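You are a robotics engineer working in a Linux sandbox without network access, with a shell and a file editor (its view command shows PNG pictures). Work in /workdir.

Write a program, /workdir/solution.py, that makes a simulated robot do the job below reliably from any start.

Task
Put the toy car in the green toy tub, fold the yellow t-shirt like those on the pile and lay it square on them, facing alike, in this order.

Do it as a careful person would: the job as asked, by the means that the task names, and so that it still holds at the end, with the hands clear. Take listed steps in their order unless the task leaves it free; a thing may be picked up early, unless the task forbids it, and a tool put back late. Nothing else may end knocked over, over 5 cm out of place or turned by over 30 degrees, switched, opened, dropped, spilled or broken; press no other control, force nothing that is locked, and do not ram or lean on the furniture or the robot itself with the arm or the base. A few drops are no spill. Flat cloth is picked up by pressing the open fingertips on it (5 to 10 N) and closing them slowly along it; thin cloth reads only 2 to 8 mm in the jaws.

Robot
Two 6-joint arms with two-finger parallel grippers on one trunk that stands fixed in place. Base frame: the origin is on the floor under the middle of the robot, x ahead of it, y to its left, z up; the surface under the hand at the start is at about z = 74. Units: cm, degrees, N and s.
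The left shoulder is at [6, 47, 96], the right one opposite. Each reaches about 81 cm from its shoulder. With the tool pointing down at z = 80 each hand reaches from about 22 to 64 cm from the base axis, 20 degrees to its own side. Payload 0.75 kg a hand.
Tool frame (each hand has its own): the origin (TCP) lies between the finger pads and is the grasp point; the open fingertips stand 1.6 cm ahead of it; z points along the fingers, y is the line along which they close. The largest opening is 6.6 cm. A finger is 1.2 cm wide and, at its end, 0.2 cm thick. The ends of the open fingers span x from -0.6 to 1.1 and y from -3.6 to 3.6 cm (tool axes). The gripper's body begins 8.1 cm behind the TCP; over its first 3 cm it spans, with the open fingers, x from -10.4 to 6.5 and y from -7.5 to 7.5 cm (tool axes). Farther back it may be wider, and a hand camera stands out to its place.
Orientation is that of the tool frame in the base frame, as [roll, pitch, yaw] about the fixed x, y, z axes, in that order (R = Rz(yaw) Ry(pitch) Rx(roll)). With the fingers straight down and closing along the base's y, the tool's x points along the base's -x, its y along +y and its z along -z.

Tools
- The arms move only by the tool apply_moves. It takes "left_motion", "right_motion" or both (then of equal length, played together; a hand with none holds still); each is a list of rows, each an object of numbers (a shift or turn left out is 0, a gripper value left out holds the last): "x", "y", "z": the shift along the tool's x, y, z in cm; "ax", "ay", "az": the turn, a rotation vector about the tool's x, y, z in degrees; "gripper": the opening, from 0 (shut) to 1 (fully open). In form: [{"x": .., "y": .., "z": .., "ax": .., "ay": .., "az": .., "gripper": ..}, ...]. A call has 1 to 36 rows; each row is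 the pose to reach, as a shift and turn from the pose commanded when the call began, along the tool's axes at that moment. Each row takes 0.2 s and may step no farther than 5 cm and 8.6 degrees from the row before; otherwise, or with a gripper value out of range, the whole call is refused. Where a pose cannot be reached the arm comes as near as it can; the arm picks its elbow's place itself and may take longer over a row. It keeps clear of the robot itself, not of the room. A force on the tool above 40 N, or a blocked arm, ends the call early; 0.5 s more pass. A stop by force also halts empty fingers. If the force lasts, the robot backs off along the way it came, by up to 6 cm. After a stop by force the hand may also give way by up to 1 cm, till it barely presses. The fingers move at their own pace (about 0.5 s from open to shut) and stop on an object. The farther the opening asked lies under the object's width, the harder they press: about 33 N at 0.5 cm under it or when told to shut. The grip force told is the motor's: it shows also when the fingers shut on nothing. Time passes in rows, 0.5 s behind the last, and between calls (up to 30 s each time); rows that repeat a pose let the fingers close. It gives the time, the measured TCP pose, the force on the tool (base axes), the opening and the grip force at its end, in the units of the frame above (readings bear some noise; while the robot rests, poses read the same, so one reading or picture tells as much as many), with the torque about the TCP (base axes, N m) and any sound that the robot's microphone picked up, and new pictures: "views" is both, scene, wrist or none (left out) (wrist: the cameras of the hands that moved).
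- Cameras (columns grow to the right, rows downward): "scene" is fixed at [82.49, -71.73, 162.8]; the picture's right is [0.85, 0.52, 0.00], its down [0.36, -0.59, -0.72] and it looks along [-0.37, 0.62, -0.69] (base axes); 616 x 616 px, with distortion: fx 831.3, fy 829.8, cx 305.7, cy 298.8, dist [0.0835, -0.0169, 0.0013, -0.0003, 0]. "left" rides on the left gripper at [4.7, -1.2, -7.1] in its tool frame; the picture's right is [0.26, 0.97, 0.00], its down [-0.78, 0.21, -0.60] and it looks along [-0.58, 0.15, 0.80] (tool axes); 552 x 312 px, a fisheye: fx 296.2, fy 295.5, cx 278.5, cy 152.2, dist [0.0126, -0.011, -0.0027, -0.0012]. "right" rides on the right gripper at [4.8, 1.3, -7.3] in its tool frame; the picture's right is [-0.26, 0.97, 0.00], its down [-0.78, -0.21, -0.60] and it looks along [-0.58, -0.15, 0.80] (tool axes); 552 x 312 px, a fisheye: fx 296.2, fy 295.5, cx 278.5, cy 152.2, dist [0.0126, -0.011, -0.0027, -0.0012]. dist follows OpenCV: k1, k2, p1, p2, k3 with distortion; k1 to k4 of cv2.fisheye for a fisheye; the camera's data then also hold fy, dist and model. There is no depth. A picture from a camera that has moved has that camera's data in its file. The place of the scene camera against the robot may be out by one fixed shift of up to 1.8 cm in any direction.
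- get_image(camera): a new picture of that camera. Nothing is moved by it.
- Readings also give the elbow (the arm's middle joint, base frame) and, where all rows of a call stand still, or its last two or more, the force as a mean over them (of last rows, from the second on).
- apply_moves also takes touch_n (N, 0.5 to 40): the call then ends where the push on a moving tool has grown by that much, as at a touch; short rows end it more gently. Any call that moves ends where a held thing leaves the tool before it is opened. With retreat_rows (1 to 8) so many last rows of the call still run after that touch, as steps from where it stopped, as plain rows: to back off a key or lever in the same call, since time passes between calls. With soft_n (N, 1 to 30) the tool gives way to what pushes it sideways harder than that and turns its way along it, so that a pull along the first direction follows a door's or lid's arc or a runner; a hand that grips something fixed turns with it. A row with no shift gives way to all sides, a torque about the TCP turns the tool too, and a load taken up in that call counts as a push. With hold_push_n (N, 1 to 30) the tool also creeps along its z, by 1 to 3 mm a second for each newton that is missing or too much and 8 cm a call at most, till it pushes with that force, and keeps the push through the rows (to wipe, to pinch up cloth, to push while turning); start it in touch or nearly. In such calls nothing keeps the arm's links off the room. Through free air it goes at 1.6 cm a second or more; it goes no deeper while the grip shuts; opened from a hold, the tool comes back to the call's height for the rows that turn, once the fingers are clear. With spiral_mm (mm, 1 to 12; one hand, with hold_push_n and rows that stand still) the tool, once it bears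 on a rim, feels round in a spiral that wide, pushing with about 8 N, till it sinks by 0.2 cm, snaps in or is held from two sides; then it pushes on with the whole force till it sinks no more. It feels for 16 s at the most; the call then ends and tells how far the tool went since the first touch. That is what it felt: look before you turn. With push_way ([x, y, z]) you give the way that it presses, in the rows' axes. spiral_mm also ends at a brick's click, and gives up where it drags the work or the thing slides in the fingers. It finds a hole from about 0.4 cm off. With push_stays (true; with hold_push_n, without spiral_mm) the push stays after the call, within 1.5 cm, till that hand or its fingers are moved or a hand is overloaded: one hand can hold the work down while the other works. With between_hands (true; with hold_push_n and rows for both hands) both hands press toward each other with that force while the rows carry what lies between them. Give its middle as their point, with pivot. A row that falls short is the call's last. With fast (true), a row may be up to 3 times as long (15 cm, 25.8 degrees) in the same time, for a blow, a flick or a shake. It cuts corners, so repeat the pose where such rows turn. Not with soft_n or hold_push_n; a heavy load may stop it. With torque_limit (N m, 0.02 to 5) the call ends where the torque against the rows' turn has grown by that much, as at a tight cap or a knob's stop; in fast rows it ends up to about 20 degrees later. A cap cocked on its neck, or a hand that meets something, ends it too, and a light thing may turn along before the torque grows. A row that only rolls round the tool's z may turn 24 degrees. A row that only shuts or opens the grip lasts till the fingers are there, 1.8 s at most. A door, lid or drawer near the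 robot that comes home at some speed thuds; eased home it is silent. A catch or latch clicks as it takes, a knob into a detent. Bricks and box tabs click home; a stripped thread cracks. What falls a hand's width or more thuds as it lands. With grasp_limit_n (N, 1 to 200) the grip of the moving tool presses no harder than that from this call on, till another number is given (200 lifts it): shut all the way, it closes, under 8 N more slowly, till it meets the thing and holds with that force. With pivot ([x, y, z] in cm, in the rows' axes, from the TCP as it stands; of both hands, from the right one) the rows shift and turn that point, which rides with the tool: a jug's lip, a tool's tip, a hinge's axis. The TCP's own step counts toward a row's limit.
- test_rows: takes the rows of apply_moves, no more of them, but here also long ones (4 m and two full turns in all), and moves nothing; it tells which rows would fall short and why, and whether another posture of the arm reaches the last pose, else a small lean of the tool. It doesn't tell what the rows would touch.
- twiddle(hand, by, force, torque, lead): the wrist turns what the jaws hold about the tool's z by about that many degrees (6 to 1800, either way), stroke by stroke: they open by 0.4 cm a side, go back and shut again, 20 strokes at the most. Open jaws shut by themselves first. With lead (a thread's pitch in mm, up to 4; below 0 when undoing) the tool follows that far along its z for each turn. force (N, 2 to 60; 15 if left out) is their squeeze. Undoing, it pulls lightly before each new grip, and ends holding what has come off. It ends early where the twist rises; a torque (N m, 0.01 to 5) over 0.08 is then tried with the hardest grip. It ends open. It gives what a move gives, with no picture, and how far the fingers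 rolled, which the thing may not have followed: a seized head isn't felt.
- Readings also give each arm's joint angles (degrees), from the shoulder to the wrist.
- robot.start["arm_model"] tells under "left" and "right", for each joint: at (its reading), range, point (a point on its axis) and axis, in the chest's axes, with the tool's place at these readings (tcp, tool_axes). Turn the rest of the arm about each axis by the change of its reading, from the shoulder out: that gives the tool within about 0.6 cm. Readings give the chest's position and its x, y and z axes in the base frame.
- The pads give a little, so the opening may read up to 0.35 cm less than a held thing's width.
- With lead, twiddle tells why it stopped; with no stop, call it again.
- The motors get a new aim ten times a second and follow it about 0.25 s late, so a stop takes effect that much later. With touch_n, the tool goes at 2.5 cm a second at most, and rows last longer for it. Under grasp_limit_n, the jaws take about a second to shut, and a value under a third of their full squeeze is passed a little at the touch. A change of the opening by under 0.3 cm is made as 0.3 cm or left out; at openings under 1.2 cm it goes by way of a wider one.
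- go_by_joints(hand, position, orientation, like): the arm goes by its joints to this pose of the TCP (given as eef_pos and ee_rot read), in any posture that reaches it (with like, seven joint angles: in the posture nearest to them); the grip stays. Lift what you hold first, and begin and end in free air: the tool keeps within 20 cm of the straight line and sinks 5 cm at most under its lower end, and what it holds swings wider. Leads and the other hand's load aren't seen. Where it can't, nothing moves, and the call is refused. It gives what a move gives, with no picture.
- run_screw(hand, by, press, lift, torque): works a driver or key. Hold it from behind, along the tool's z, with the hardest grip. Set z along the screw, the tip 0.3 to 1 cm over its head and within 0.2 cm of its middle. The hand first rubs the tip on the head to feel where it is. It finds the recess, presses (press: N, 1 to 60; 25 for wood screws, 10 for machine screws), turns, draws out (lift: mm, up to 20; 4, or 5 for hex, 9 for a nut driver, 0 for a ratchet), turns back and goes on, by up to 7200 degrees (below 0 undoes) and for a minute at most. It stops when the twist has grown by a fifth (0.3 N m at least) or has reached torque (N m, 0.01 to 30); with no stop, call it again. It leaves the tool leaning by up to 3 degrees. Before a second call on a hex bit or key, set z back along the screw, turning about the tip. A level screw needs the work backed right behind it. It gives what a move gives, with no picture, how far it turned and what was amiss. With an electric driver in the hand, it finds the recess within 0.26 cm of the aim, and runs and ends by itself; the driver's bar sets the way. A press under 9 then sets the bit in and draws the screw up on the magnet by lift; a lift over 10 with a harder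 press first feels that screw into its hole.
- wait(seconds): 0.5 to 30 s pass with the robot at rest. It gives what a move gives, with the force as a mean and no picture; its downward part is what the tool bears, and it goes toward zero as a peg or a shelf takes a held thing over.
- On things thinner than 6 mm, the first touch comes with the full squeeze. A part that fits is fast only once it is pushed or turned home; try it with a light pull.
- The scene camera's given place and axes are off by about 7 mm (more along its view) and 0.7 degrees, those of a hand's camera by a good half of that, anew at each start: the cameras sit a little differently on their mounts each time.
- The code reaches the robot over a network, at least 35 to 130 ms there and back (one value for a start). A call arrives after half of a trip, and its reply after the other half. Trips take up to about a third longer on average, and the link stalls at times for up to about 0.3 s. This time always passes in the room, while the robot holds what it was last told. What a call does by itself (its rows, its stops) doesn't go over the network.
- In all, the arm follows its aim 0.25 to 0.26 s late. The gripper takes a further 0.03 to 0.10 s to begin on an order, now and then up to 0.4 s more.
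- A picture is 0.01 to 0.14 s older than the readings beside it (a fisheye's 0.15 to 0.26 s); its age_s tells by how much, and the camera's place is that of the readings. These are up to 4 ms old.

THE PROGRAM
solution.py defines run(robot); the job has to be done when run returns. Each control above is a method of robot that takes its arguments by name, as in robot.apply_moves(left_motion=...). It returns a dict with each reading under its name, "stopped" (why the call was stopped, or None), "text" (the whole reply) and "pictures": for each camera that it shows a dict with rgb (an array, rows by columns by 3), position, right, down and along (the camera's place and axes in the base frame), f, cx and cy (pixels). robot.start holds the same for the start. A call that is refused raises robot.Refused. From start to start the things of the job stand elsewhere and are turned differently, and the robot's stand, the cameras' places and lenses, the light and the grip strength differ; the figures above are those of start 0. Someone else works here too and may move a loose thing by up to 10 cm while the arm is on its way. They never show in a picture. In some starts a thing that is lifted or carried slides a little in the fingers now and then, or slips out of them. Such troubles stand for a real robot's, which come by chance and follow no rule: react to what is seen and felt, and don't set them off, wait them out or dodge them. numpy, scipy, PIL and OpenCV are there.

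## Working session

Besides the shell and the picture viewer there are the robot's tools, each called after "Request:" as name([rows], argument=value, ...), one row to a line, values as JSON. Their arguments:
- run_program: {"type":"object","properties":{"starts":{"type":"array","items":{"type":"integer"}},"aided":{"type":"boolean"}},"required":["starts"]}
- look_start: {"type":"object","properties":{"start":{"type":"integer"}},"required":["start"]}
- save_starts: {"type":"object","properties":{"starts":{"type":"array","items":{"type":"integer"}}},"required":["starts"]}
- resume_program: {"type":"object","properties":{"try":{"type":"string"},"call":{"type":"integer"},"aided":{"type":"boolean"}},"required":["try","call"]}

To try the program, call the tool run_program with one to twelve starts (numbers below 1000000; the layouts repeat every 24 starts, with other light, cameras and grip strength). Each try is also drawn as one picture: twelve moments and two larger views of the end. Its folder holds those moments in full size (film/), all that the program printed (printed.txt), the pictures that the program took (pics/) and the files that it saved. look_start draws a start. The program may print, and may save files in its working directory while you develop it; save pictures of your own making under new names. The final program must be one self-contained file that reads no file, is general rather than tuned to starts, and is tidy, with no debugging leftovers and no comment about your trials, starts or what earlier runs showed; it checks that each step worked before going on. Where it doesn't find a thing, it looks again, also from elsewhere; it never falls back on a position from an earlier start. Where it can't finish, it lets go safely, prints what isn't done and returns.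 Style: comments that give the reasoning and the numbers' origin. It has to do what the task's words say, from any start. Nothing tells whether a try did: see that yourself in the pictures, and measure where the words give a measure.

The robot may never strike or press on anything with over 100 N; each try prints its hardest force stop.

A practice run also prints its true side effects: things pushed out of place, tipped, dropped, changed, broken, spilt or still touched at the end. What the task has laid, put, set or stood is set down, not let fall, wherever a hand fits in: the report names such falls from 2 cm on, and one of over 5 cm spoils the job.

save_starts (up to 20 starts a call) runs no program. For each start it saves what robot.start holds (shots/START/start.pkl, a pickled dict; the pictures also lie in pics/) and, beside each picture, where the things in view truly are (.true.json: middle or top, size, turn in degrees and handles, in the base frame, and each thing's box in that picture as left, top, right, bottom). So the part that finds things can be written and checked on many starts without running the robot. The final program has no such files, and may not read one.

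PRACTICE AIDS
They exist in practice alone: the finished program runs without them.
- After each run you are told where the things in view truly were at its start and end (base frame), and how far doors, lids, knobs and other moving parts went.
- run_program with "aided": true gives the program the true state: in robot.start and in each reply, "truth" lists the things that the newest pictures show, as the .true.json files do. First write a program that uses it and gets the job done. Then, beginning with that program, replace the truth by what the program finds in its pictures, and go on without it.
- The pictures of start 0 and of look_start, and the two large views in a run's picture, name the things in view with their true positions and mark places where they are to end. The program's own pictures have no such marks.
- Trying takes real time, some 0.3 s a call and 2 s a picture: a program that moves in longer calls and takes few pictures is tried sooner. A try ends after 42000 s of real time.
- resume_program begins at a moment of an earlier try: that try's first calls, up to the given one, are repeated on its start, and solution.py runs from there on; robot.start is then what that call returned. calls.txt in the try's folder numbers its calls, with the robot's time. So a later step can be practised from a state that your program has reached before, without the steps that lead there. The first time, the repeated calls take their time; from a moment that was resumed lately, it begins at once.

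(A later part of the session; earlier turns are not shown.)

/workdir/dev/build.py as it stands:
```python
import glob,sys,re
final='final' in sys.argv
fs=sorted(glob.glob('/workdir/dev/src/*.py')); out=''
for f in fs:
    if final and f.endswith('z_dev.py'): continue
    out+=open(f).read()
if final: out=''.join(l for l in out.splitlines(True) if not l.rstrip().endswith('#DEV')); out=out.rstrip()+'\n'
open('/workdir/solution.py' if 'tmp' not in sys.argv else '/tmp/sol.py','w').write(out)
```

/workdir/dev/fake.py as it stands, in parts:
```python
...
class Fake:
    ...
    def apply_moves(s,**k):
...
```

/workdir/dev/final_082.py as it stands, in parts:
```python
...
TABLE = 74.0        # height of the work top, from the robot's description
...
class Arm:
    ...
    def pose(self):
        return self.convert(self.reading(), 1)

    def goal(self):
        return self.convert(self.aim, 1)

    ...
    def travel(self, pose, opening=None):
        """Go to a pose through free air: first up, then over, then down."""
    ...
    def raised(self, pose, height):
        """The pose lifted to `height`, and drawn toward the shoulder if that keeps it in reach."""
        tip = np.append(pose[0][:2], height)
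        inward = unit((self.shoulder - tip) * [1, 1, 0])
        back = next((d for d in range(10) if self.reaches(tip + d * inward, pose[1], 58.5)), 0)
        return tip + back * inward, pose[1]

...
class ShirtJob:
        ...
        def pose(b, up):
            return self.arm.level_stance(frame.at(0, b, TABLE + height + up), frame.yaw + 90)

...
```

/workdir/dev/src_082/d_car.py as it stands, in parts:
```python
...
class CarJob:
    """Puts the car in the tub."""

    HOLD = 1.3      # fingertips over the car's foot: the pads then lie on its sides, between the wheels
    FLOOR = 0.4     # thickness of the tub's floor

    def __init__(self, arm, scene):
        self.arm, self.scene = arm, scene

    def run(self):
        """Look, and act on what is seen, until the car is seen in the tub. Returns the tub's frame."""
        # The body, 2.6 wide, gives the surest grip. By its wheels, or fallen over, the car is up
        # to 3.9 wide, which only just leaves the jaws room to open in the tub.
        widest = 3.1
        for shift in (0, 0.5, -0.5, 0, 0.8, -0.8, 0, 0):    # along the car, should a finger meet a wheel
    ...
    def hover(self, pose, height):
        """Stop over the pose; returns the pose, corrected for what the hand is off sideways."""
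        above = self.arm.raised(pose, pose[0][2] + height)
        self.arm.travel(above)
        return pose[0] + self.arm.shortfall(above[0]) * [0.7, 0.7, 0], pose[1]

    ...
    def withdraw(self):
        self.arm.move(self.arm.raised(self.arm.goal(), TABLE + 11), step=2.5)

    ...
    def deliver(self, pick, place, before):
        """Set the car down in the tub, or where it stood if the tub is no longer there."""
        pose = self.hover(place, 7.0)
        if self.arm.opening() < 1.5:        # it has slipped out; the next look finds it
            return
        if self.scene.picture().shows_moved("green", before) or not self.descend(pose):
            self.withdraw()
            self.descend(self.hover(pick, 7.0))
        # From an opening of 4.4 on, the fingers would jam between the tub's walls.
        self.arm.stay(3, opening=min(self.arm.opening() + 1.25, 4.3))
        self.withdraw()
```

```bash
cd /workdir; cat > solution.py <<'E'
def run(robot):
    r = robot.apply_moves(left_motion=[{'x': 0}], views='both')
    print(r['time'], r['left_eef_pos'], r['left_ee_rot'], r['left_opening'], r['left_force'])
    for t in r.get('truth', []):
        if t['name'] in ('toy car', 'green toy tub'): print(t)
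E
```

```text
(no output)
```

Request:
resume_program(try="082_start387", call=25, aided=true)

```text
start 387: the program ran to its end; ended at 47 s after 1 calls; force stops 0; side effects: te car is still touched; picture: runs/084_start387/film.png
truly, at the start (base frame, cm): toy car middle [22.9, -3.1, 76.2], turned -28.0 degrees; toy tub top [43.2, 8.4, 74.4], turned -88.0 degrees; yellow t-shirt middle [48.1, -23.9, 74.2], its own corners (two of the hem, then the upper outer ends) [[27.2, -43.3, 74.2], [23.1, -10.2, 74.2], [56.4, 2.5, 74.3], [62.6, -47.5, 74.3]], the middle of its top edge [68.2, -21.4, 74.2], 100% lying open; green toy tub middle [43.2, 8.4, 76.2], turned -88.0 degrees
truly, at the end (base frame, cm): toy car middle [38.0, 7.1, 82.0], turned -140.0 degrees; toy tub top [43.2, 8.4, 74.4], turned -88.0 degrees; yellow t-shirt middle [48.1, -23.9, 74.2], its own corners (two of the hem, then the upper outer ends) [[27.2, -43.3, 74.2], [23.1, -10.2, 74.2], [56.4, 2.5, 74.3], [62.6, -47.5, 74.3]], the middle of its top edge [68.2, -21.4, 74.2], 100% lying open; green toy tub middle [43.2, 8.4, 76.2], turned -88.0 degrees; folded blue t-shirt middle [44.8, -66.3, 77.1], turned -72.0 degrees; folded red t-shirt middle [45.7, -65.2, 75.0], turned -75.0 degrees
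46.7 [38.77, 6.98, 85.41] [168.4, 6.6, -138.6] 2.55 [-0.9, 1.4, -0.9]
{'name': 'toy car', 'centre': [38.0, 7.1, 82.0], 'size': [8.8, 4.3, 4.3], 'yaw': -140.0, 'tilt': 16, 'foot_top_z': [78.6, 85.4]}
{'name': 'green toy tub', 'centre': [43.2, 8.4, 76.2], 'size': [15.0, 10.0, 4.5], 'yaw': -88.0, 'tilt': 0, 'foot_top_z': [74.0, 78.5]}
```

Request:
resume_program(try="082_start387", call=22, aided=true)

```text
start 387: the program ran to its end; ended at 35 s after 1 calls; force stops 0; side effects: none; picture: runs/085_start387/film.png
truly, at the start (base frame, cm): toy car middle [22.9, -3.1, 76.2], turned -28.0 degrees; toy tub top [43.2, 8.4, 74.4], turned -88.0 degrees; yellow t-shirt middle [48.1, -23.9, 74.2], its own corners (two of the hem, then the upper outer ends) [[27.2, -43.3, 74.2], [23.1, -10.2, 74.2], [56.4, 2.5, 74.3], [62.6, -47.5, 74.3]], the middle of its top edge [68.2, -21.4, 74.2], 100% lying open; green toy tub middle [43.2, 8.4, 76.2], turned -88.0 degrees
truly, at the end (base frame, cm): toy car middle [22.9, -3.1, 76.2], turned -28.0 degrees; toy tub top [43.2, 8.4, 74.4], turned -88.0 degrees; yellow t-shirt middle [48.1, -23.9, 74.2], its own corners (two of the hem, then the upper outer ends) [[27.2, -43.3, 74.2], [23.1, -10.2, 74.2], [56.4, 2.5, 74.3], [62.6, -47.5, 74.3]], the middle of its top edge [68.2, -21.4, 74.2], 100% lying open; green toy tub middle [43.2, 8.4, 76.2], turned -88.0 degrees; folded blue t-shirt middle [44.8, -66.3, 77.1], turned -72.0 degrees; folded red t-shirt middle [45.7, -65.2, 75.0], turned -75.0 degrees
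35.2 [23.38, -3.12, 76.95] [-178.7, 15.7, -23.4] 6.6 [1.0, -1.8, 3.2]
{'name': 'toy car', 'centre': [22.9, -3.1, 76.2], 'size': [8.8, 4.3, 4.3], 'yaw': -28.0, 'tilt': 0, 'foot_top_z': [74.0, 78.3]}
{'name': 'green toy tub', 'centre': [43.2, 8.4, 76.2], 'size': [15.0, 10.0, 4.5], 'yaw': -88.0, 'tilt': 0, 'foot_top_z': [74.0, 78.5]}
```

```bash
cd /workdir; sed -n 12,26p runs/082_start387/calls.txt
```

```text
12 18.9 s apply_moves
13 18.9 s get_image
14 19.7 s get_image
15 21.7 s apply_moves
16 21.8 s get_image
17 24.9 s apply_moves
18 25.0 s get_image
19 30.0 s apply_moves
20 30.1 s get_image
21 33.1 s apply_moves
22 34.4 s apply_moves
23 36.0 s apply_moves
24 38.1 s apply_moves
25 45.9 s apply_moves
26 48.5 s apply_moves
```

```bash
cd /workdir; python3 - <<'E'
p='dev/src/d_car.py'; s=open(p).read()
def rep(a,b,n=1):
    global s
    assert s.count(a)==n,(a,s.count(a)); s=s.replace(a,b)
rep("""    FLOOR = 0.4     # thickness of the tub's floor
""","""    FLOOR = 0.4     # thickness of the tub's floor
    LIFT = 11.0     # the tub's rim is 4.5 high, and a car that has slid and tipped in the jaws hangs 4 lower
""")
rep("self.hover(place, 7.0)","self.hover(place, self.LIFT)")
rep("self.hover(pick, 7.0)","self.hover(pick, self.LIFT)")
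rep("self.arm.raised(self.arm.goal(), TABLE + 11), step=2.5)","self.arm.raised(self.arm.goal(), TABLE + self.FLOOR + self.HOLD + self.LIFT), step=2.5)")
open(p,'w').write(s)
E
python3 dev/build.py final; diff solution.py dev/final_082.py; awk 'length>120' solution.py | wc -l
cp solution.py /tmp/clean.py; python3 - <<'E'
s=open('/workdir/solution.py').read()
s=s.replace("        self.arm.travel(above)\n","        self.arm.travel(above); print('HOVER',height,round(float(np.linalg.norm((above[0]-pose[0])[:2])),1),round(float(np.linalg.norm((self.arm.raised(pose,pose[0][2]+7)[0]-pose[0])[:2])),1))\n")
open('/workdir/solution.py','w').write(s)
E
dev/fk.sh 2>&1 | cut -c1-170; grep -h '!!' /tmp/fk/out*.txt | head; cp /tmp/clean.py solution.py
```

```text
651d650
<     LIFT = 11.0     # the tub's rim is 4.5 high, and a car that has slid and tipped in the jaws hangs 4 lower
729c728
<         self.arm.move(self.arm.raised(self.arm.goal(), TABLE + self.FLOOR + self.HOLD + self.LIFT), step=2.5)
---
>         self.arm.move(self.arm.raised(self.arm.goal(), TABLE + 11), step=2.5)
742c741
<         pose = self.hover(place, self.LIFT)
---
>         pose = self.hover(place, 7.0)
747c746
<             self.descend(self.hover(pick, self.LIFT))
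---
>             self.descend(self.hover(pick, 7.0))
0
HOVER 6.0 0.0 0.0 HOVER 11.0 1.0 1.0 The shirt is folded to 21.7 x 18.0 cm and lies within 0.1 cm of the pile's edges. 0 t 242 stage 6  
HOVER 6.0 0.0 0.0 HOVER 11.0 1.0 0.0 The shirt is folded to 21.6 x 18.0 cm and lies within 0.1 cm of the pile's edges. 1 t 259 stage 6  
HOVER 6.0 0.0 0.0 HOVER 11.0 0.0 0.0 The shirt is folded to 21.7 x 18.0 cm and lies within 0.1 cm of the pile's edges. 2 t 257 stage 6  
HOVER 6.0 0.0 0.0 HOVER 11.0 1.0 1.0 The shirt is folded to 21.7 x 18.0 cm and lies within 0.1 cm of the pile's edges. 3 t 266 stage 6  
HOVER 6.0 0.0 0.0 HOVER 11.0 0.0 0.0 The shirt is folded to 21.7 x 18.0 cm and lies within 0.1 cm of the pile's edges. 4 t 264 stage 6  
HOVER 6.0 0.0 0.0 HOVER 11.0 0.0 0.0 The shirt is folded to 21.7 x 18.0 cm and lies within 0.1 cm of the pile's edges. 5 t 261 stage 6  
HOVER 6.0 0.0 0.0 HOVER 11.0 0.0 0.0 The shirt is folded to 21.6 x 18.0 cm and lies within 0.1 cm of the pile's edges. 6 t 259 stage 6  
HOVER 6.0 0.0 0.0 HOVER 11.0 0.0 0.0 The shirt is folded to 21.7 x 18.0 cm and lies within 0.2 cm of the pile's edges. 7 t 253 stage 6  
HOVER 6.0 0.0 0.0 HOVER 11.0 0.0 0.0 The shirt is folded to 21.7 x 18.0 cm and lies within 0.2 cm of the pile's edges. 8 t 257 stage 6  
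HOVER 6.0 0.0 0.0 HOVER 11.0 1.0 0.0 The shirt is folded to 21.7 x 18.0 cm and lies within 0.1 cm of the pile's edges. 9 t 243 stage 6  
HOVER 6.0 0.0 0.0 HOVER 11.0 1.0 0.0 The shirt is folded to 21.7 x 18.0 cm and lies within 0.2 cm of the pile's edges. 10 t 260 stage 6  
HOVER 6.0 0.0 0.0 HOVER 11.0 0.0 0.0 The shirt is folded to 21.6 x 18.0 cm and lies within 0.2 cm of the pile's edges. 11 t 261 stage 6  
HOVER 6.0 0.0 0.0 HOVER 11.0 0.0 0.0 The shirt is folded to 21.7 x 18.1 cm and lies within 0.1 cm of the pile's edges. 12 t 273 stage 6  
HOVER 6.0 0.0 0.0 HOVER 11.0 0.0 0.0 The shirt is folded to 21.7 x 18.0 cm and lies within 0.3 cm of the pile's edges. 13 t 257 stage 6  
HOVER 6.0 0.0 0.0 HOVER 11.0 0.0 0.0 The shirt is folded to 21.7 x 18.0 cm and lies within 0.3 cm of the pile's edges. 14 t 266 stage 6  
HOVER 6.0 0.0 0.0 HOVER 11.0 0.0 0.0 The shirt is folded to 21.7 x 18.0 cm and lies within 0.2 cm of the pile's edges. 15 t 256 stage 6  
HOVER 6.0 0.0 0.0 HOVER 11.0 0.0 0.0 The shirt is folded to 21.7 x 18.0 cm and lies within 0.2 cm of the pile's edges. 16 t 255 stage 6  
HOVER 6.0 0.0 0.0 HOVER 11.0 0.0 0.0 The shirt is folded to 21.6 x 18.0 cm and lies within 0.2 cm of the pile's edges. 17 t 257 stage 6  
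HOVER 6.0 0.0 0.0 HOVER 11.0 1.0 0.0 The shirt is folded to 21.7 x 18.0 cm and lies within 0.1 cm of the pile's edges. 18 t 261 stage 6  
HOVER 6.0 0.0 0.0 HOVER 11.0 2.0 1.0 The shirt is folded to 21.7 x 18.0 cm and lies within 0.1 cm of the pile's edges. 19 t 270 stage 6  
HOVER 6.0 0.0 0.0 HOVER 11.0 1.0 0.0 The shirt is folded to 21.7 x 18.0 cm and lies within 0.1 cm of the pile's edges. 20 t 256 stage 6  
HOVER 6.0 0.0 0.0 HOVER 11.0 0.0 0.0 The shirt is folded to 21.7 x 18.0 cm and lies within 0.1 cm of the pile's edges. 21 t 273 stage 6  
HOVER 6.0 0.0 0.0 HOVER 11.0 0.0 0.0 The shirt is folded to 21.7 x 18.0 cm and lies within 0.1 cm of the pile's edges. 22 t 252 stage 6  
HOVER 6.0 0.0 0.0 HOVER 11.0 0.0 0.0 The shirt is folded to 21.7 x 18.0 cm and lies within 0.2 cm of the pile's edges. 23 t 257 stage 6  
```

```bash
cd /workdir; python3 dev/build.py final; cmp solution.py /tmp/clean.py && echo clean; grep -c HOVER solution.py; cp solution.py dev/final_086.py; cp -r dev/src dev/src_086
```

```text
clean
0
```

Request:
run_program(starts=[396,397,398,399,400,401,402,403,404,405,406,407])

```text
start 396: the program ran to its end; ended at 322 s after 174 calls; force stops 0; side effects: none; picture: runs/086_start396/film.png
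truly, at the start (base frame, cm): toy car middle [36.8, 18.0, 76.2], turned -102.0 degrees; toy tub top [49.9, 28.8, 74.4], turned -71.0 degrees; yellow t-shirt middle [48.1, -13.9, 74.2], its own corners (two of the hem, then the upper outer ends) [[27.2, -33.3, 74.2], [23.1, -0.2, 74.2], [56.4, 12.5, 74.3], [62.6, -37.5, 74.3]], the middle of its top edge [68.2, -11.4, 74.2], 100% lying open; green toy tub middle [49.9, 28.8, 76.2], turned -71.0 degrees
truly, at the end (base frame, cm): toy car middle [50.4, 28.6, 76.6], turned -71.0 degrees; toy tub top [49.9, 28.8, 74.4], turned -71.0 degrees; yellow t-shirt middle [39.1, -51.2, 79.6], its own corners (two of the hem, then the upper outer ends) [[48.5, -53.5, 78.9], [46.9, -55.6, 78.9], [45.2, -47.6, 79.2], [42.8, -56.6, 80.7]], the middle of its top edge [48.6, -56.0, 78.3], 26% lying open; folded blue t-shirt middle [40.0, -51.6, 77.1], turned -111.0 degrees; folded red t-shirt middle [40.9, -51.2, 75.0], turned -114.0 degrees; green toy tub middle [49.9, 28.8, 76.2], turned -71.0 degrees
The shirt is folded to 22.1 x 17.6 cm and lies within 1.2 cm of the pile's edges.

start 397: the program ran to its end; ended at 293 s after 155 calls; force stops 0; side effects: none; picture: runs/086_start397/film.png
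truly, at the start (base frame, cm): toy car middle [36.4, 13.4, 76.2], turned 7.0 degrees; toy tub top [49.7, 11.8, 74.4], turned -99.0 degrees; yellow t-shirt middle [48.1, -23.9, 74.2], its own corners (two of the hem, then the upper outer ends) [[27.2, -43.3, 74.2], [23.1, -10.2, 74.2], [56.4, 2.5, 74.3], [62.6, -47.6, 74.3]], the middle of its top edge [68.2, -21.5, 74.2], 100% lying open; green toy tub middle [49.7, 11.8, 76.2], turned -99.0 degrees
truly, at the end (base frame, cm): toy car middle [49.6, 11.4, 76.6], turned 81.0 degrees; toy tub top [49.7, 11.8, 74.4], turned -99.0 degrees; yellow t-shirt middle [41.4, -64.1, 79.6], its own corners (two of the hem, then the upper outer ends) [[49.7, -61.2, 78.8], [49.8, -63.4, 78.4], [44.5, -58.3, 79.5], [46.4, -67.6, 80.3]], the middle of its top edge [51.6, -61.1, 78.7], 26% lying open; folded blue t-shirt middle [41.8, -63.9, 77.1], turned -75.0 degrees; folded red t-shirt middle [42.8, -62.7, 75.0], turned -78.0 degrees; green toy tub middle [49.7, 11.8, 76.2], turned -99.0 degrees
The shirt is folded to 21.7 x 18.2 cm and lies within 0.6 cm of the pile's edges.

start 398: the program ran to its end; ended at 307 s after 157 calls; force stops 0; side effects: none; picture: runs/086_start398/film.png
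truly, at the start (base frame, cm): toy car middle [33.0, 9.9, 76.2], turned 150.0 degrees; toy tub top [46.3, 10.5, 74.4], turned -102.0 degrees; yellow t-shirt middle [58.0, -24.0, 74.2], its own corners (two of the hem, then the upper outer ends) [[36.9, -43.2, 74.2], [33.1, -10.1, 74.2], [66.5, 2.4, 74.3], [72.3, -47.8, 74.3]], the middle of its top edge [78.2, -21.7, 74.2], 100% lying open; green toy tub middle [46.3, 10.5, 76.2], turned -102.0 degrees
truly, at the end (base frame, cm): toy car middle [45.9, 9.5, 76.6], turned 78.0 degrees; toy tub top [46.3, 10.5, 74.4], turned -102.0 degrees; yellow t-shirt middle [49.8, -61.9, 79.6], its own corners (two of the hem, then the upper outer ends) [[58.0, -57.0, 79.3], [56.6, -60.6, 78.3], [53.0, -56.7, 79.3], [56.2, -62.1, 80.3]], the middle of its top edge [60.7, -59.2, 78.7], 26% lying open; folded blue t-shirt middle [50.7, -61.8, 77.1], turned -78.0 degrees; green toy tub middle [46.3, 10.5, 76.2], turned -102.0 degrees; folded red t-shirt middle [51.7, -60.6, 75.0], turned -80.0 degrees
The shirt is folded to 21.9 x 18.9 cm and lies within 1.5 cm of the pile's edges.

start 399: the program ran to its end; ended at 265 s after 147 calls; force stops 0; side effects: none; picture: runs/086_start399/film.png
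truly, at the start (base frame, cm): toy car middle [33.0, 16.2, 76.2], turned 123.0 degrees; toy tub top [46.3, 15.7, 74.4], turned -114.0 degrees; yellow t-shirt middle [53.1, -18.9, 74.2], its own corners (two of the hem, then the upper outer ends) [[32.2, -38.3, 74.2], [28.1, -5.2, 74.2], [61.4, 7.5, 74.3], [67.6, -42.6, 74.3]], the middle of its top edge [73.2, -16.5, 74.2], 100% lying open; green toy tub middle [46.3, 15.7, 76.2], turned -114.0 degrees
truly, at the end (base frame, cm): toy car middle [45.9, 14.9, 76.6], turned -114.0 degrees; toy tub top [46.3, 15.7, 74.4], turned -114.0 degrees; yellow t-shirt middle [43.0, -59.8, 79.5], its own corners (two of the hem, then the upper outer ends) [[52.3, -59.2, 79.1], [51.8, -62.1, 78.9], [47.1, -54.0, 79.4], [48.5, -63.8, 80.4]], the middle of its top edge [54.2, -60.0, 78.3], 27% lying open; folded blue t-shirt middle [43.3, -59.8, 77.1], turned -87.0 degrees; folded red t-shirt middle [44.4, -59.2, 75.0], turned -89.0 degrees; green toy tub middle [46.3, 15.7, 76.2], turned -114.0 degrees
The shirt is folded to 21.5 x 18.9 cm and lies within 1.2 cm of the pile's edges.

start 400: the program ran to its end; ended at 300 s after 163 calls; force stops 0; side effects: none; picture: runs/086_start400/film.png
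truly, at the start (base frame, cm): toy car middle [36.5, 7.2, 76.2], turned 20.0 degrees; toy tub top [56.4, 10.5, 74.4], turned -89.0 degrees; yellow t-shirt middle [48.1, -28.9, 74.2], its own corners (two of the hem, then the upper outer ends) [[27.2, -48.3, 74.2], [23.1, -15.2, 74.2], [56.4, -2.5, 74.3], [62.6, -52.6, 74.3]], the middle of its top edge [68.2, -26.5, 74.2], 100% lying open; green toy tub middle [56.4, 10.5, 76.2], turned -89.0 degrees
truly, at the end (base frame, cm): toy car middle [56.3, 10.3, 76.6], turned 91.0 degrees; toy tub top [56.4, 10.5, 74.4], turned -89.0 degrees; yellow t-shirt middle [41.2, -63.4, 79.7], its own corners (two of the hem, then the upper outer ends) [[49.8, -63.7, 78.6], [48.8, -65.5, 78.3], [47.2, -60.4, 79.3], [47.0, -66.3, 80.8]], the middle of its top edge [51.6, -65.4, 78.7], 25% lying open; folded blue t-shirt middle [41.4, -64.3, 77.1], turned -95.0 degrees; folded red t-shirt middle [42.4, -64.5, 75.0], turned -98.0 degrees; fan capacitor middle [30.4, 70.5, 74.9], turned -84.0 degrees; orange tape roll middle [41.0, 71.0, 74.9], turned 90.0 degrees; green toy tub middle [56.4, 10.5, 76.2], turned -89.0 degrees
The shirt is folded to 21.5 x 18.5 cm and lies within 1.9 cm of the pile's edges.

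start 401: the program ran to its end; ended at 323 s after 163 calls; force stops 0; side effects: none; picture: runs/086_start401/film.png
truly, at the start (base frame, cm): toy car middle [36.5, 15.7, 76.2], turned 119.0 degrees; toy tub top [49.0, 10.8, 74.4], turned -87.0 degrees; yellow t-shirt middle [55.7, -24.0, 74.2], its own corners (two of the hem, then the upper outer ends) [[36.0, -44.6, 74.2], [29.9, -11.9, 74.2], [62.3, 2.9, 74.3], [71.7, -46.7, 74.3]], the middle of its top edge [75.6, -20.2, 74.2], 100% lying open; green toy tub middle [49.0, 10.8, 76.2], turned -87.0 degrees
truly, at the end (base frame, cm): toy car middle [49.2, 10.1, 76.6], turned 93.0 degrees; toy tub top [49.0, 10.8, 74.4], turned -87.0 degrees; yellow t-shirt middle [52.1, -63.6, 79.6], its own corners (two of the hem, then the upper outer ends) [[60.9, -64.0, 79.1], [61.0, -64.9, 79.3], [56.6, -58.8, 79.9], [57.7, -67.2, 80.2]], the middle of its top edge [63.2, -63.0, 78.3], 26% lying open; green toy tub middle [49.0, 10.8, 76.2], turned -87.0 degrees; folded blue t-shirt middle [52.7, -63.4, 77.1], turned -83.0 degrees; folded red t-shirt middle [53.9, -62.5, 75.0], turned -86.0 degrees
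The shirt is folded to 21.9 x 17.9 cm and lies within 1.2 cm of the pile's edges.

start 402: the program ran to its end; ended at 294 s after 154 calls; force stops 0; side effects: none; picture: runs/086_start402/film.png
truly, at the start (base frame, cm): toy car middle [37.7, 12.3, 76.2], turned -46.0 degrees; toy tub top [61.2, 23.3, 74.4], turned -62.0 degrees; yellow t-shirt middle [53.1, -18.9, 74.2], its own corners (two of the hem, then the upper outer ends) [[32.2, -38.3, 74.2], [28.1, -5.2, 74.2], [61.4, 7.6, 74.3], [67.6, -42.5, 74.3]], the middle of its top edge [73.2, -16.4, 74.2], 100% lying open; green toy tub middle [61.2, 23.3, 76.2], turned -62.0 degrees
truly, at the end (base frame, cm): toy car middle [61.1, 22.9, 76.6], turned 118.0 degrees; toy tub top [61.2, 23.3, 74.4], turned -62.0 degrees; yellow t-shirt middle [41.5, -60.5, 79.7], its own corners (two of the hem, then the upper outer ends) [[48.9, -61.1, 78.3], [50.8, -59.7, 79.7], [44.2, -54.2, 79.5], [47.6, -62.1, 80.3]], the middle of its top edge [51.6, -57.4, 78.5], 25% lying open; folded blue t-shirt middle [42.4, -60.2, 77.1], turned -77.0 degrees; folded red t-shirt middle [43.4, -58.9, 75.0], turned -79.0 degrees; green toy tub middle [61.2, 23.3, 76.2], turned -62.0 degrees
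The shirt is folded to 20.9 x 18.3 cm and lies within 1.4 cm of the pile's edges.

start 403: the program ran to its end; ended at 284 s after 149 calls; force stops 0; side effects: none; picture: runs/086_start403/film.png
truly, at the start (base frame, cm): toy car middle [33.2, 13.9, 76.2], turned 155.0 degrees; toy tub top [56.4, 13.8, 74.4], turned -86.0 degrees; yellow t-shirt middle [54.5, -22.8, 74.2], its own corners (two of the hem, then the upper outer ends) [[33.4, -42.0, 74.2], [29.6, -8.9, 74.2], [63.1, 3.5, 74.3], [68.7, -46.6, 74.3]], the middle of its top edge [74.7, -20.6, 74.2], 100% lying open; green toy tub middle [56.4, 13.8, 76.2], turned -86.0 degrees
truly, at the end (base frame, cm): toy car middle [56.2, 13.7, 76.6], turned 95.0 degrees; toy tub top [56.4, 13.8, 74.4], turned -86.0 degrees; yellow t-shirt middle [44.1, -66.8, 79.6], its own corners (two of the hem, then the upper outer ends) [[53.9, -66.5, 79.1], [51.4, -71.2, 78.5], [49.6, -63.3, 79.2], [48.0, -71.9, 80.4]], the middle of its top edge [54.7, -70.0, 78.3], 26% lying open; folded blue t-shirt middle [45.2, -66.8, 77.1], turned -104.0 degrees; folded red t-shirt middle [46.2, -66.8, 75.0], turned -106.0 degrees; green toy tub middle [56.4, 13.8, 76.2], turned -86.0 degrees
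The shirt is folded to 21.9 x 18.3 cm and lies within 0.6 cm of the pile's edges.

start 404: the program ran to its end; ended at 277 s after 153 calls; force stops 0; side effects: none; picture: runs/086_start404/film.png
truly, at the start (base frame, cm): toy car middle [41.7, 21.5, 76.2], turned -153.0 degrees; toy tub top [59.2, 24.4, 74.4], turned -94.0 degrees; yellow t-shirt middle [58.1, -18.9, 74.2], its own corners (two of the hem, then the upper outer ends) [[37.2, -38.3, 74.2], [33.1, -5.2, 74.2], [66.4, 7.5, 74.3], [72.6, -42.6, 74.3]], the middle of its top edge [78.2, -16.5, 74.2], 100% lying open; green toy tub middle [59.2, 24.4, 76.2], turned -94.0 degrees; folded blue t-shirt middle [48.8, -54.6, 77.1], turned -88.0 degrees
truly, at the end (base frame, cm): toy car middle [58.4, 24.4, 76.6], turned -85.0 degrees; toy tub top [59.2, 24.4, 74.4], turned -94.0 degrees; yellow t-shirt middle [47.6, -55.0, 79.7], its own corners (two of the hem, then the upper outer ends) [[56.1, -52.6, 78.4], [55.5, -57.1, 78.3], [51.3, -49.0, 79.6], [52.9, -59.9, 80.4]], the middle of its top edge [57.6, -55.0, 78.4], 24% lying open; folded blue t-shirt middle [48.8, -54.6, 77.1], turned -88.0 degrees; folded red t-shirt middle [49.8, -54.1, 75.0], turned -91.0 degrees; green toy tub middle [59.2, 24.4, 76.2], turned -94.0 degrees
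The shirt is folded to 21.9 x 17.9 cm and lies within 0.9 cm of the pile's edges.

start 405: the program ran to its end; ended at 311 s after 168 calls; force stops 0; side effects: none; picture: runs/086_start405/film.png
truly, at the start (base frame, cm): toy car middle [33.4, 9.0, 76.2], turned 15.0 degrees; toy tub top [48.9, 27.4, 74.4], turned -120.0 degrees; yellow t-shirt middle [48.1, -13.9, 74.2], its own corners (two of the hem, then the upper outer ends) [[27.2, -33.3, 74.2], [23.1, -0.2, 74.2], [56.4, 12.5, 74.3], [62.6, -37.6, 74.3]], the middle of its top edge [68.2, -11.5, 74.2], 100% lying open; green toy tub middle [48.9, 27.4, 76.2], turned -120.0 degrees
truly, at the end (base frame, cm): toy car middle [48.7, 27.3, 76.6], turned 60.0 degrees; toy tub top [48.9, 27.4, 74.4], turned -120.0 degrees; yellow t-shirt middle [42.3, -54.7, 79.7], its own corners (two of the hem, then the upper outer ends) [[48.3, -54.4, 78.4], [49.2, -55.3, 78.3], [45.7, -49.3, 79.4], [50.2, -56.5, 80.3]], the middle of its top edge [52.6, -51.6, 78.3], 24% lying open; folded blue t-shirt middle [42.4, -55.0, 77.1], turned -71.0 degrees; green toy tub middle [48.9, 27.4, 76.2], turned -120.0 degrees; folded red t-shirt middle [43.3, -54.0, 75.0], turned -74.0 degrees
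The shirt is folded to 22.0 x 18.1 cm and lies within 1.2 cm of the pile's edges.

start 406: the program ran to its end; ended at 299 s after 153 calls; force stops 0; side effects: none; picture: runs/086_start406/film.png
truly, at the start (base frame, cm): toy car middle [35.0, 0.7, 76.2], turned -21.0 degrees; toy tub top [57.2, 11.8, 74.4], turned -91.0 degrees; yellow t-shirt middle [53.1, -23.9, 74.2], its own corners (two of the hem, then the upper outer ends) [[32.2, -43.3, 74.2], [28.1, -10.2, 74.2], [61.4, 2.5, 74.3], [67.6, -47.6, 74.3]], the middle of its top edge [73.2, -21.5, 74.2], 100% lying open; green toy tub middle [57.2, 11.8, 76.2], turned -91.0 degrees
truly, at the end (base frame, cm): toy car middle [57.1, 11.8, 76.6], turned -90.0 degrees; toy tub top [57.2, 11.8, 74.4], turned -91.0 degrees; yellow t-shirt middle [49.7, -70.0, 79.6], its own corners (two of the hem, then the upper outer ends) [[58.1, -67.9, 78.6], [58.5, -68.9, 78.9], [53.7, -64.9, 79.2], [55.3, -73.0, 81.2]], the middle of its top edge [60.3, -68.5, 78.3], 25% lying open; folded blue t-shirt middle [49.7, -69.2, 77.1], turned -77.0 degrees; folded red t-shirt middle [50.7, -67.9, 75.0], turned -79.0 degrees; green toy tub middle [57.2, 11.8, 76.2], turned -91.0 degrees
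The shirt is folded to 21.3 x 17.9 cm and lies within 2.0 cm of the pile's edges.

start 407: the program ran to its end; ended at 293 s after 156 calls; force stops 0; side effects: none; picture: runs/086_start407/film.png
truly, at the start (base frame, cm): toy car middle [34.0, 2.9, 76.2], turned 119.0 degrees; toy tub top [49.0, 14.5, 74.4], turned -65.0 degrees; yellow t-shirt middle [47.6, -24.0, 74.2], its own corners (two of the hem, then the upper outer ends) [[27.6, -44.3, 74.2], [22.0, -11.5, 74.2], [54.6, 2.9, 74.3], [63.2, -46.9, 74.3]], the middle of its top edge [67.6, -20.5, 74.2], 100% lying open; green toy tub middle [49.0, 14.5, 76.2], turned -65.0 degrees
truly, at the end (base frame, cm): toy car middle [49.7, 14.1, 76.6], turned -66.0 degrees; toy tub top [49.0, 14.5, 74.4], turned -65.0 degrees; yellow t-shirt middle [41.9, -67.8, 79.7], its own corners (two of the hem, then the upper outer ends) [[49.6, -68.5, 79.1], [47.1, -70.5, 78.3], [48.3, -63.2, 79.9], [47.2, -73.5, 79.6]], the middle of its top edge [52.3, -71.9, 78.6], 24% lying open; green toy tub middle [49.0, 14.5, 76.2], turned -65.0 degrees; folded blue t-shirt middle [42.2, -67.8, 77.1], turned -111.0 degrees; folded red t-shirt middle [43.1, -67.5, 75.0], turned -113.0 degrees
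The shirt is folded to 22.1 x 17.0 cm and lies within 1.8 cm of the pile's edges.
```

```bash
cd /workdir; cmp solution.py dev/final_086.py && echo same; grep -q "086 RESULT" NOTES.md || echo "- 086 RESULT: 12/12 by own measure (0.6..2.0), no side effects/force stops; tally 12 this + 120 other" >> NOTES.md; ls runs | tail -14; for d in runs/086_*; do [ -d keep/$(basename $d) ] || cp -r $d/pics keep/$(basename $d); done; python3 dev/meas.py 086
```

```text
same
084_start387
085_start387
086_start396
086_start397
086_start398
086_start399
086_start400
086_start401
086_start402
086_start403
086_start404
086_start405
086_start406
086_start407
396 box 22.1 x 17.6 turn -3.0 mid [ 0.  -0.5] a -10.8 11.5 left [8.5 8.1 8.2 8.2 7.8] right [8.5 8.9 9.1 9.4 8.5] looks 4
397 box 21.7 x 18.2 turn 0.0 mid [ 0.6 -0.1] a -10.3 11.6 left [8.7 8.8 8.9 8.9 8.9] right [8.3 8.8 9.  9.2 8.6] looks 4
398 box 21.9 x 18.9 turn 4.0 mid [ 0.8 -0.2] a -10.7 11.5 left [8.2 8.7 9.  9.5 9.5] right [9.  8.7 8.7 9.4 8.8] looks 4
399 box 21.5 x 18.9 turn -2.0 mid [ 0.6 -0.3] a -10.4 11.5 left [8.9 8.9 9.  9.  8.8] right [8.3 8.8 9.2 9.8 9.5] looks 4
400 box 21.5 x 18.5 turn -5.0 mid [0.8 0.7] a -10.3 12.0 left [9.8 9.7 9.5 9.5 9.4] right [7.  7.5 7.8 8.8 8.2] looks 5
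401 box 21.9 x 17.9 turn -4.0 mid [ 0.5 -0. ] a -11.0 11.4 left [8.5 8.8 8.9 8.6 8.4] right [7.9 8.3 8.9 9.3 9.2] looks 5
402 box 20.9 x 18.3 turn -4.0 mid [0.3 0.2] a -10.7 11.3 left [7.5 8.6 8.9 8.7 8.8] right [7.8 7.9 8.4 9.2 9.3] looks 4
403 box 21.9 x 18.3 turn 0.0 mid [ 0.4 -0.4] a -10.6 11.4 left [8.1 8.2 8.4 8.5 8.7] right [9.1 9.  9.4 9.5 9.3] looks 4
404 box 21.9 x 17.9 turn 0.0 mid [ 0.3 -0.9] a -10.7 11.3 left [7.8 nan nan nan 8. ] right [7.9 8.4 9.4 9.8 9.1] looks 4
405 box 22.0 x 18.1 turn -0.5 mid [ 1.  -0.1] a -10.1 12.1 left [8.7 8.8 8.8 8.9 8.8] right [7.5 7.7 8.3 9.1 8. ] looks 5
406 box 21.3 x 17.9 turn -5.0 mid [ 0.4 -1.1] a -10.6 11.6 left [7.9 7.7 7.5 7.5 7.3] right [ 8.8  8.9  9.3 10.1 10.7] looks 4
407 box 22.1 x 17.0 turn 4.5 mid [ 0.8 -0.5] a -10.7 11.6 left [7.1 7.5 7.7 8.3 8.4] right [9.2 8.7 8.7 8.8 7. ] looks 4
```

View /workdir/dev/s.jpg

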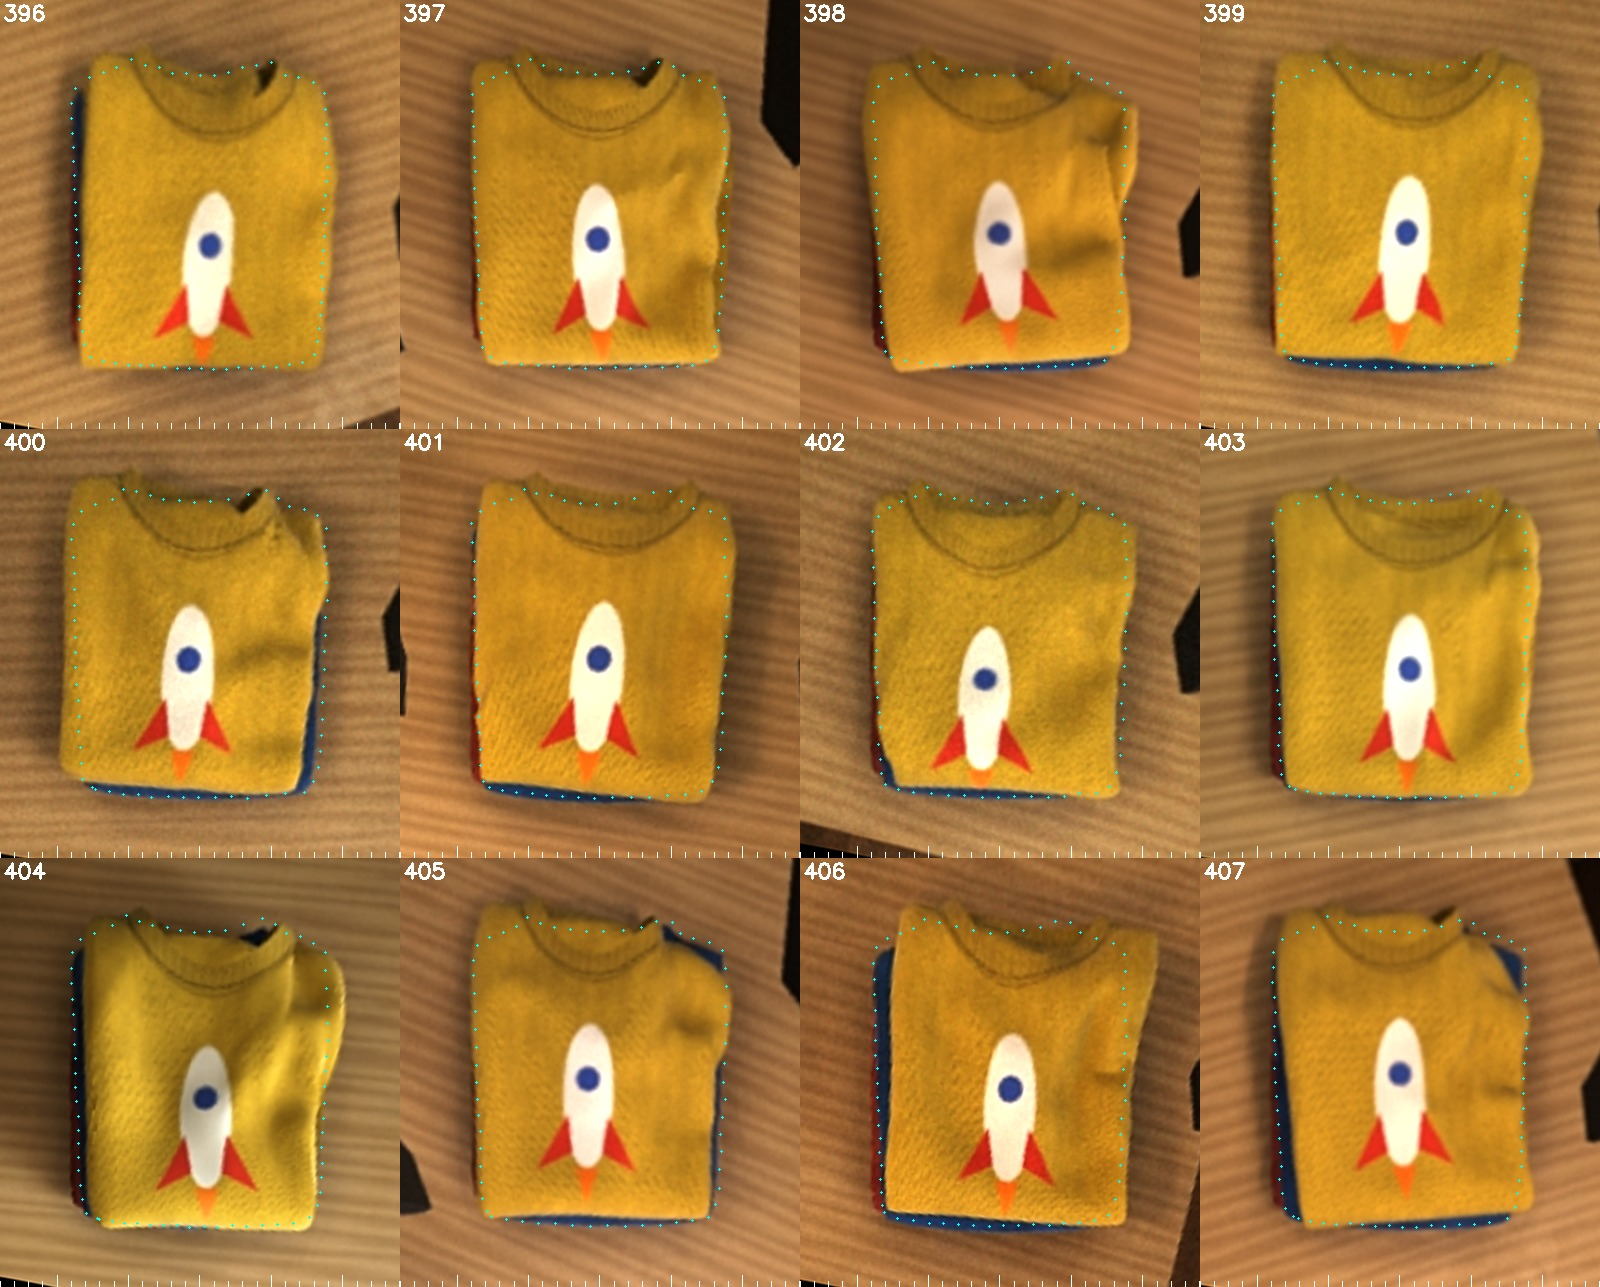

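```bash
cd /workdir; cmp solution.py dev/final_086.py && echo same
```

```text
same
```

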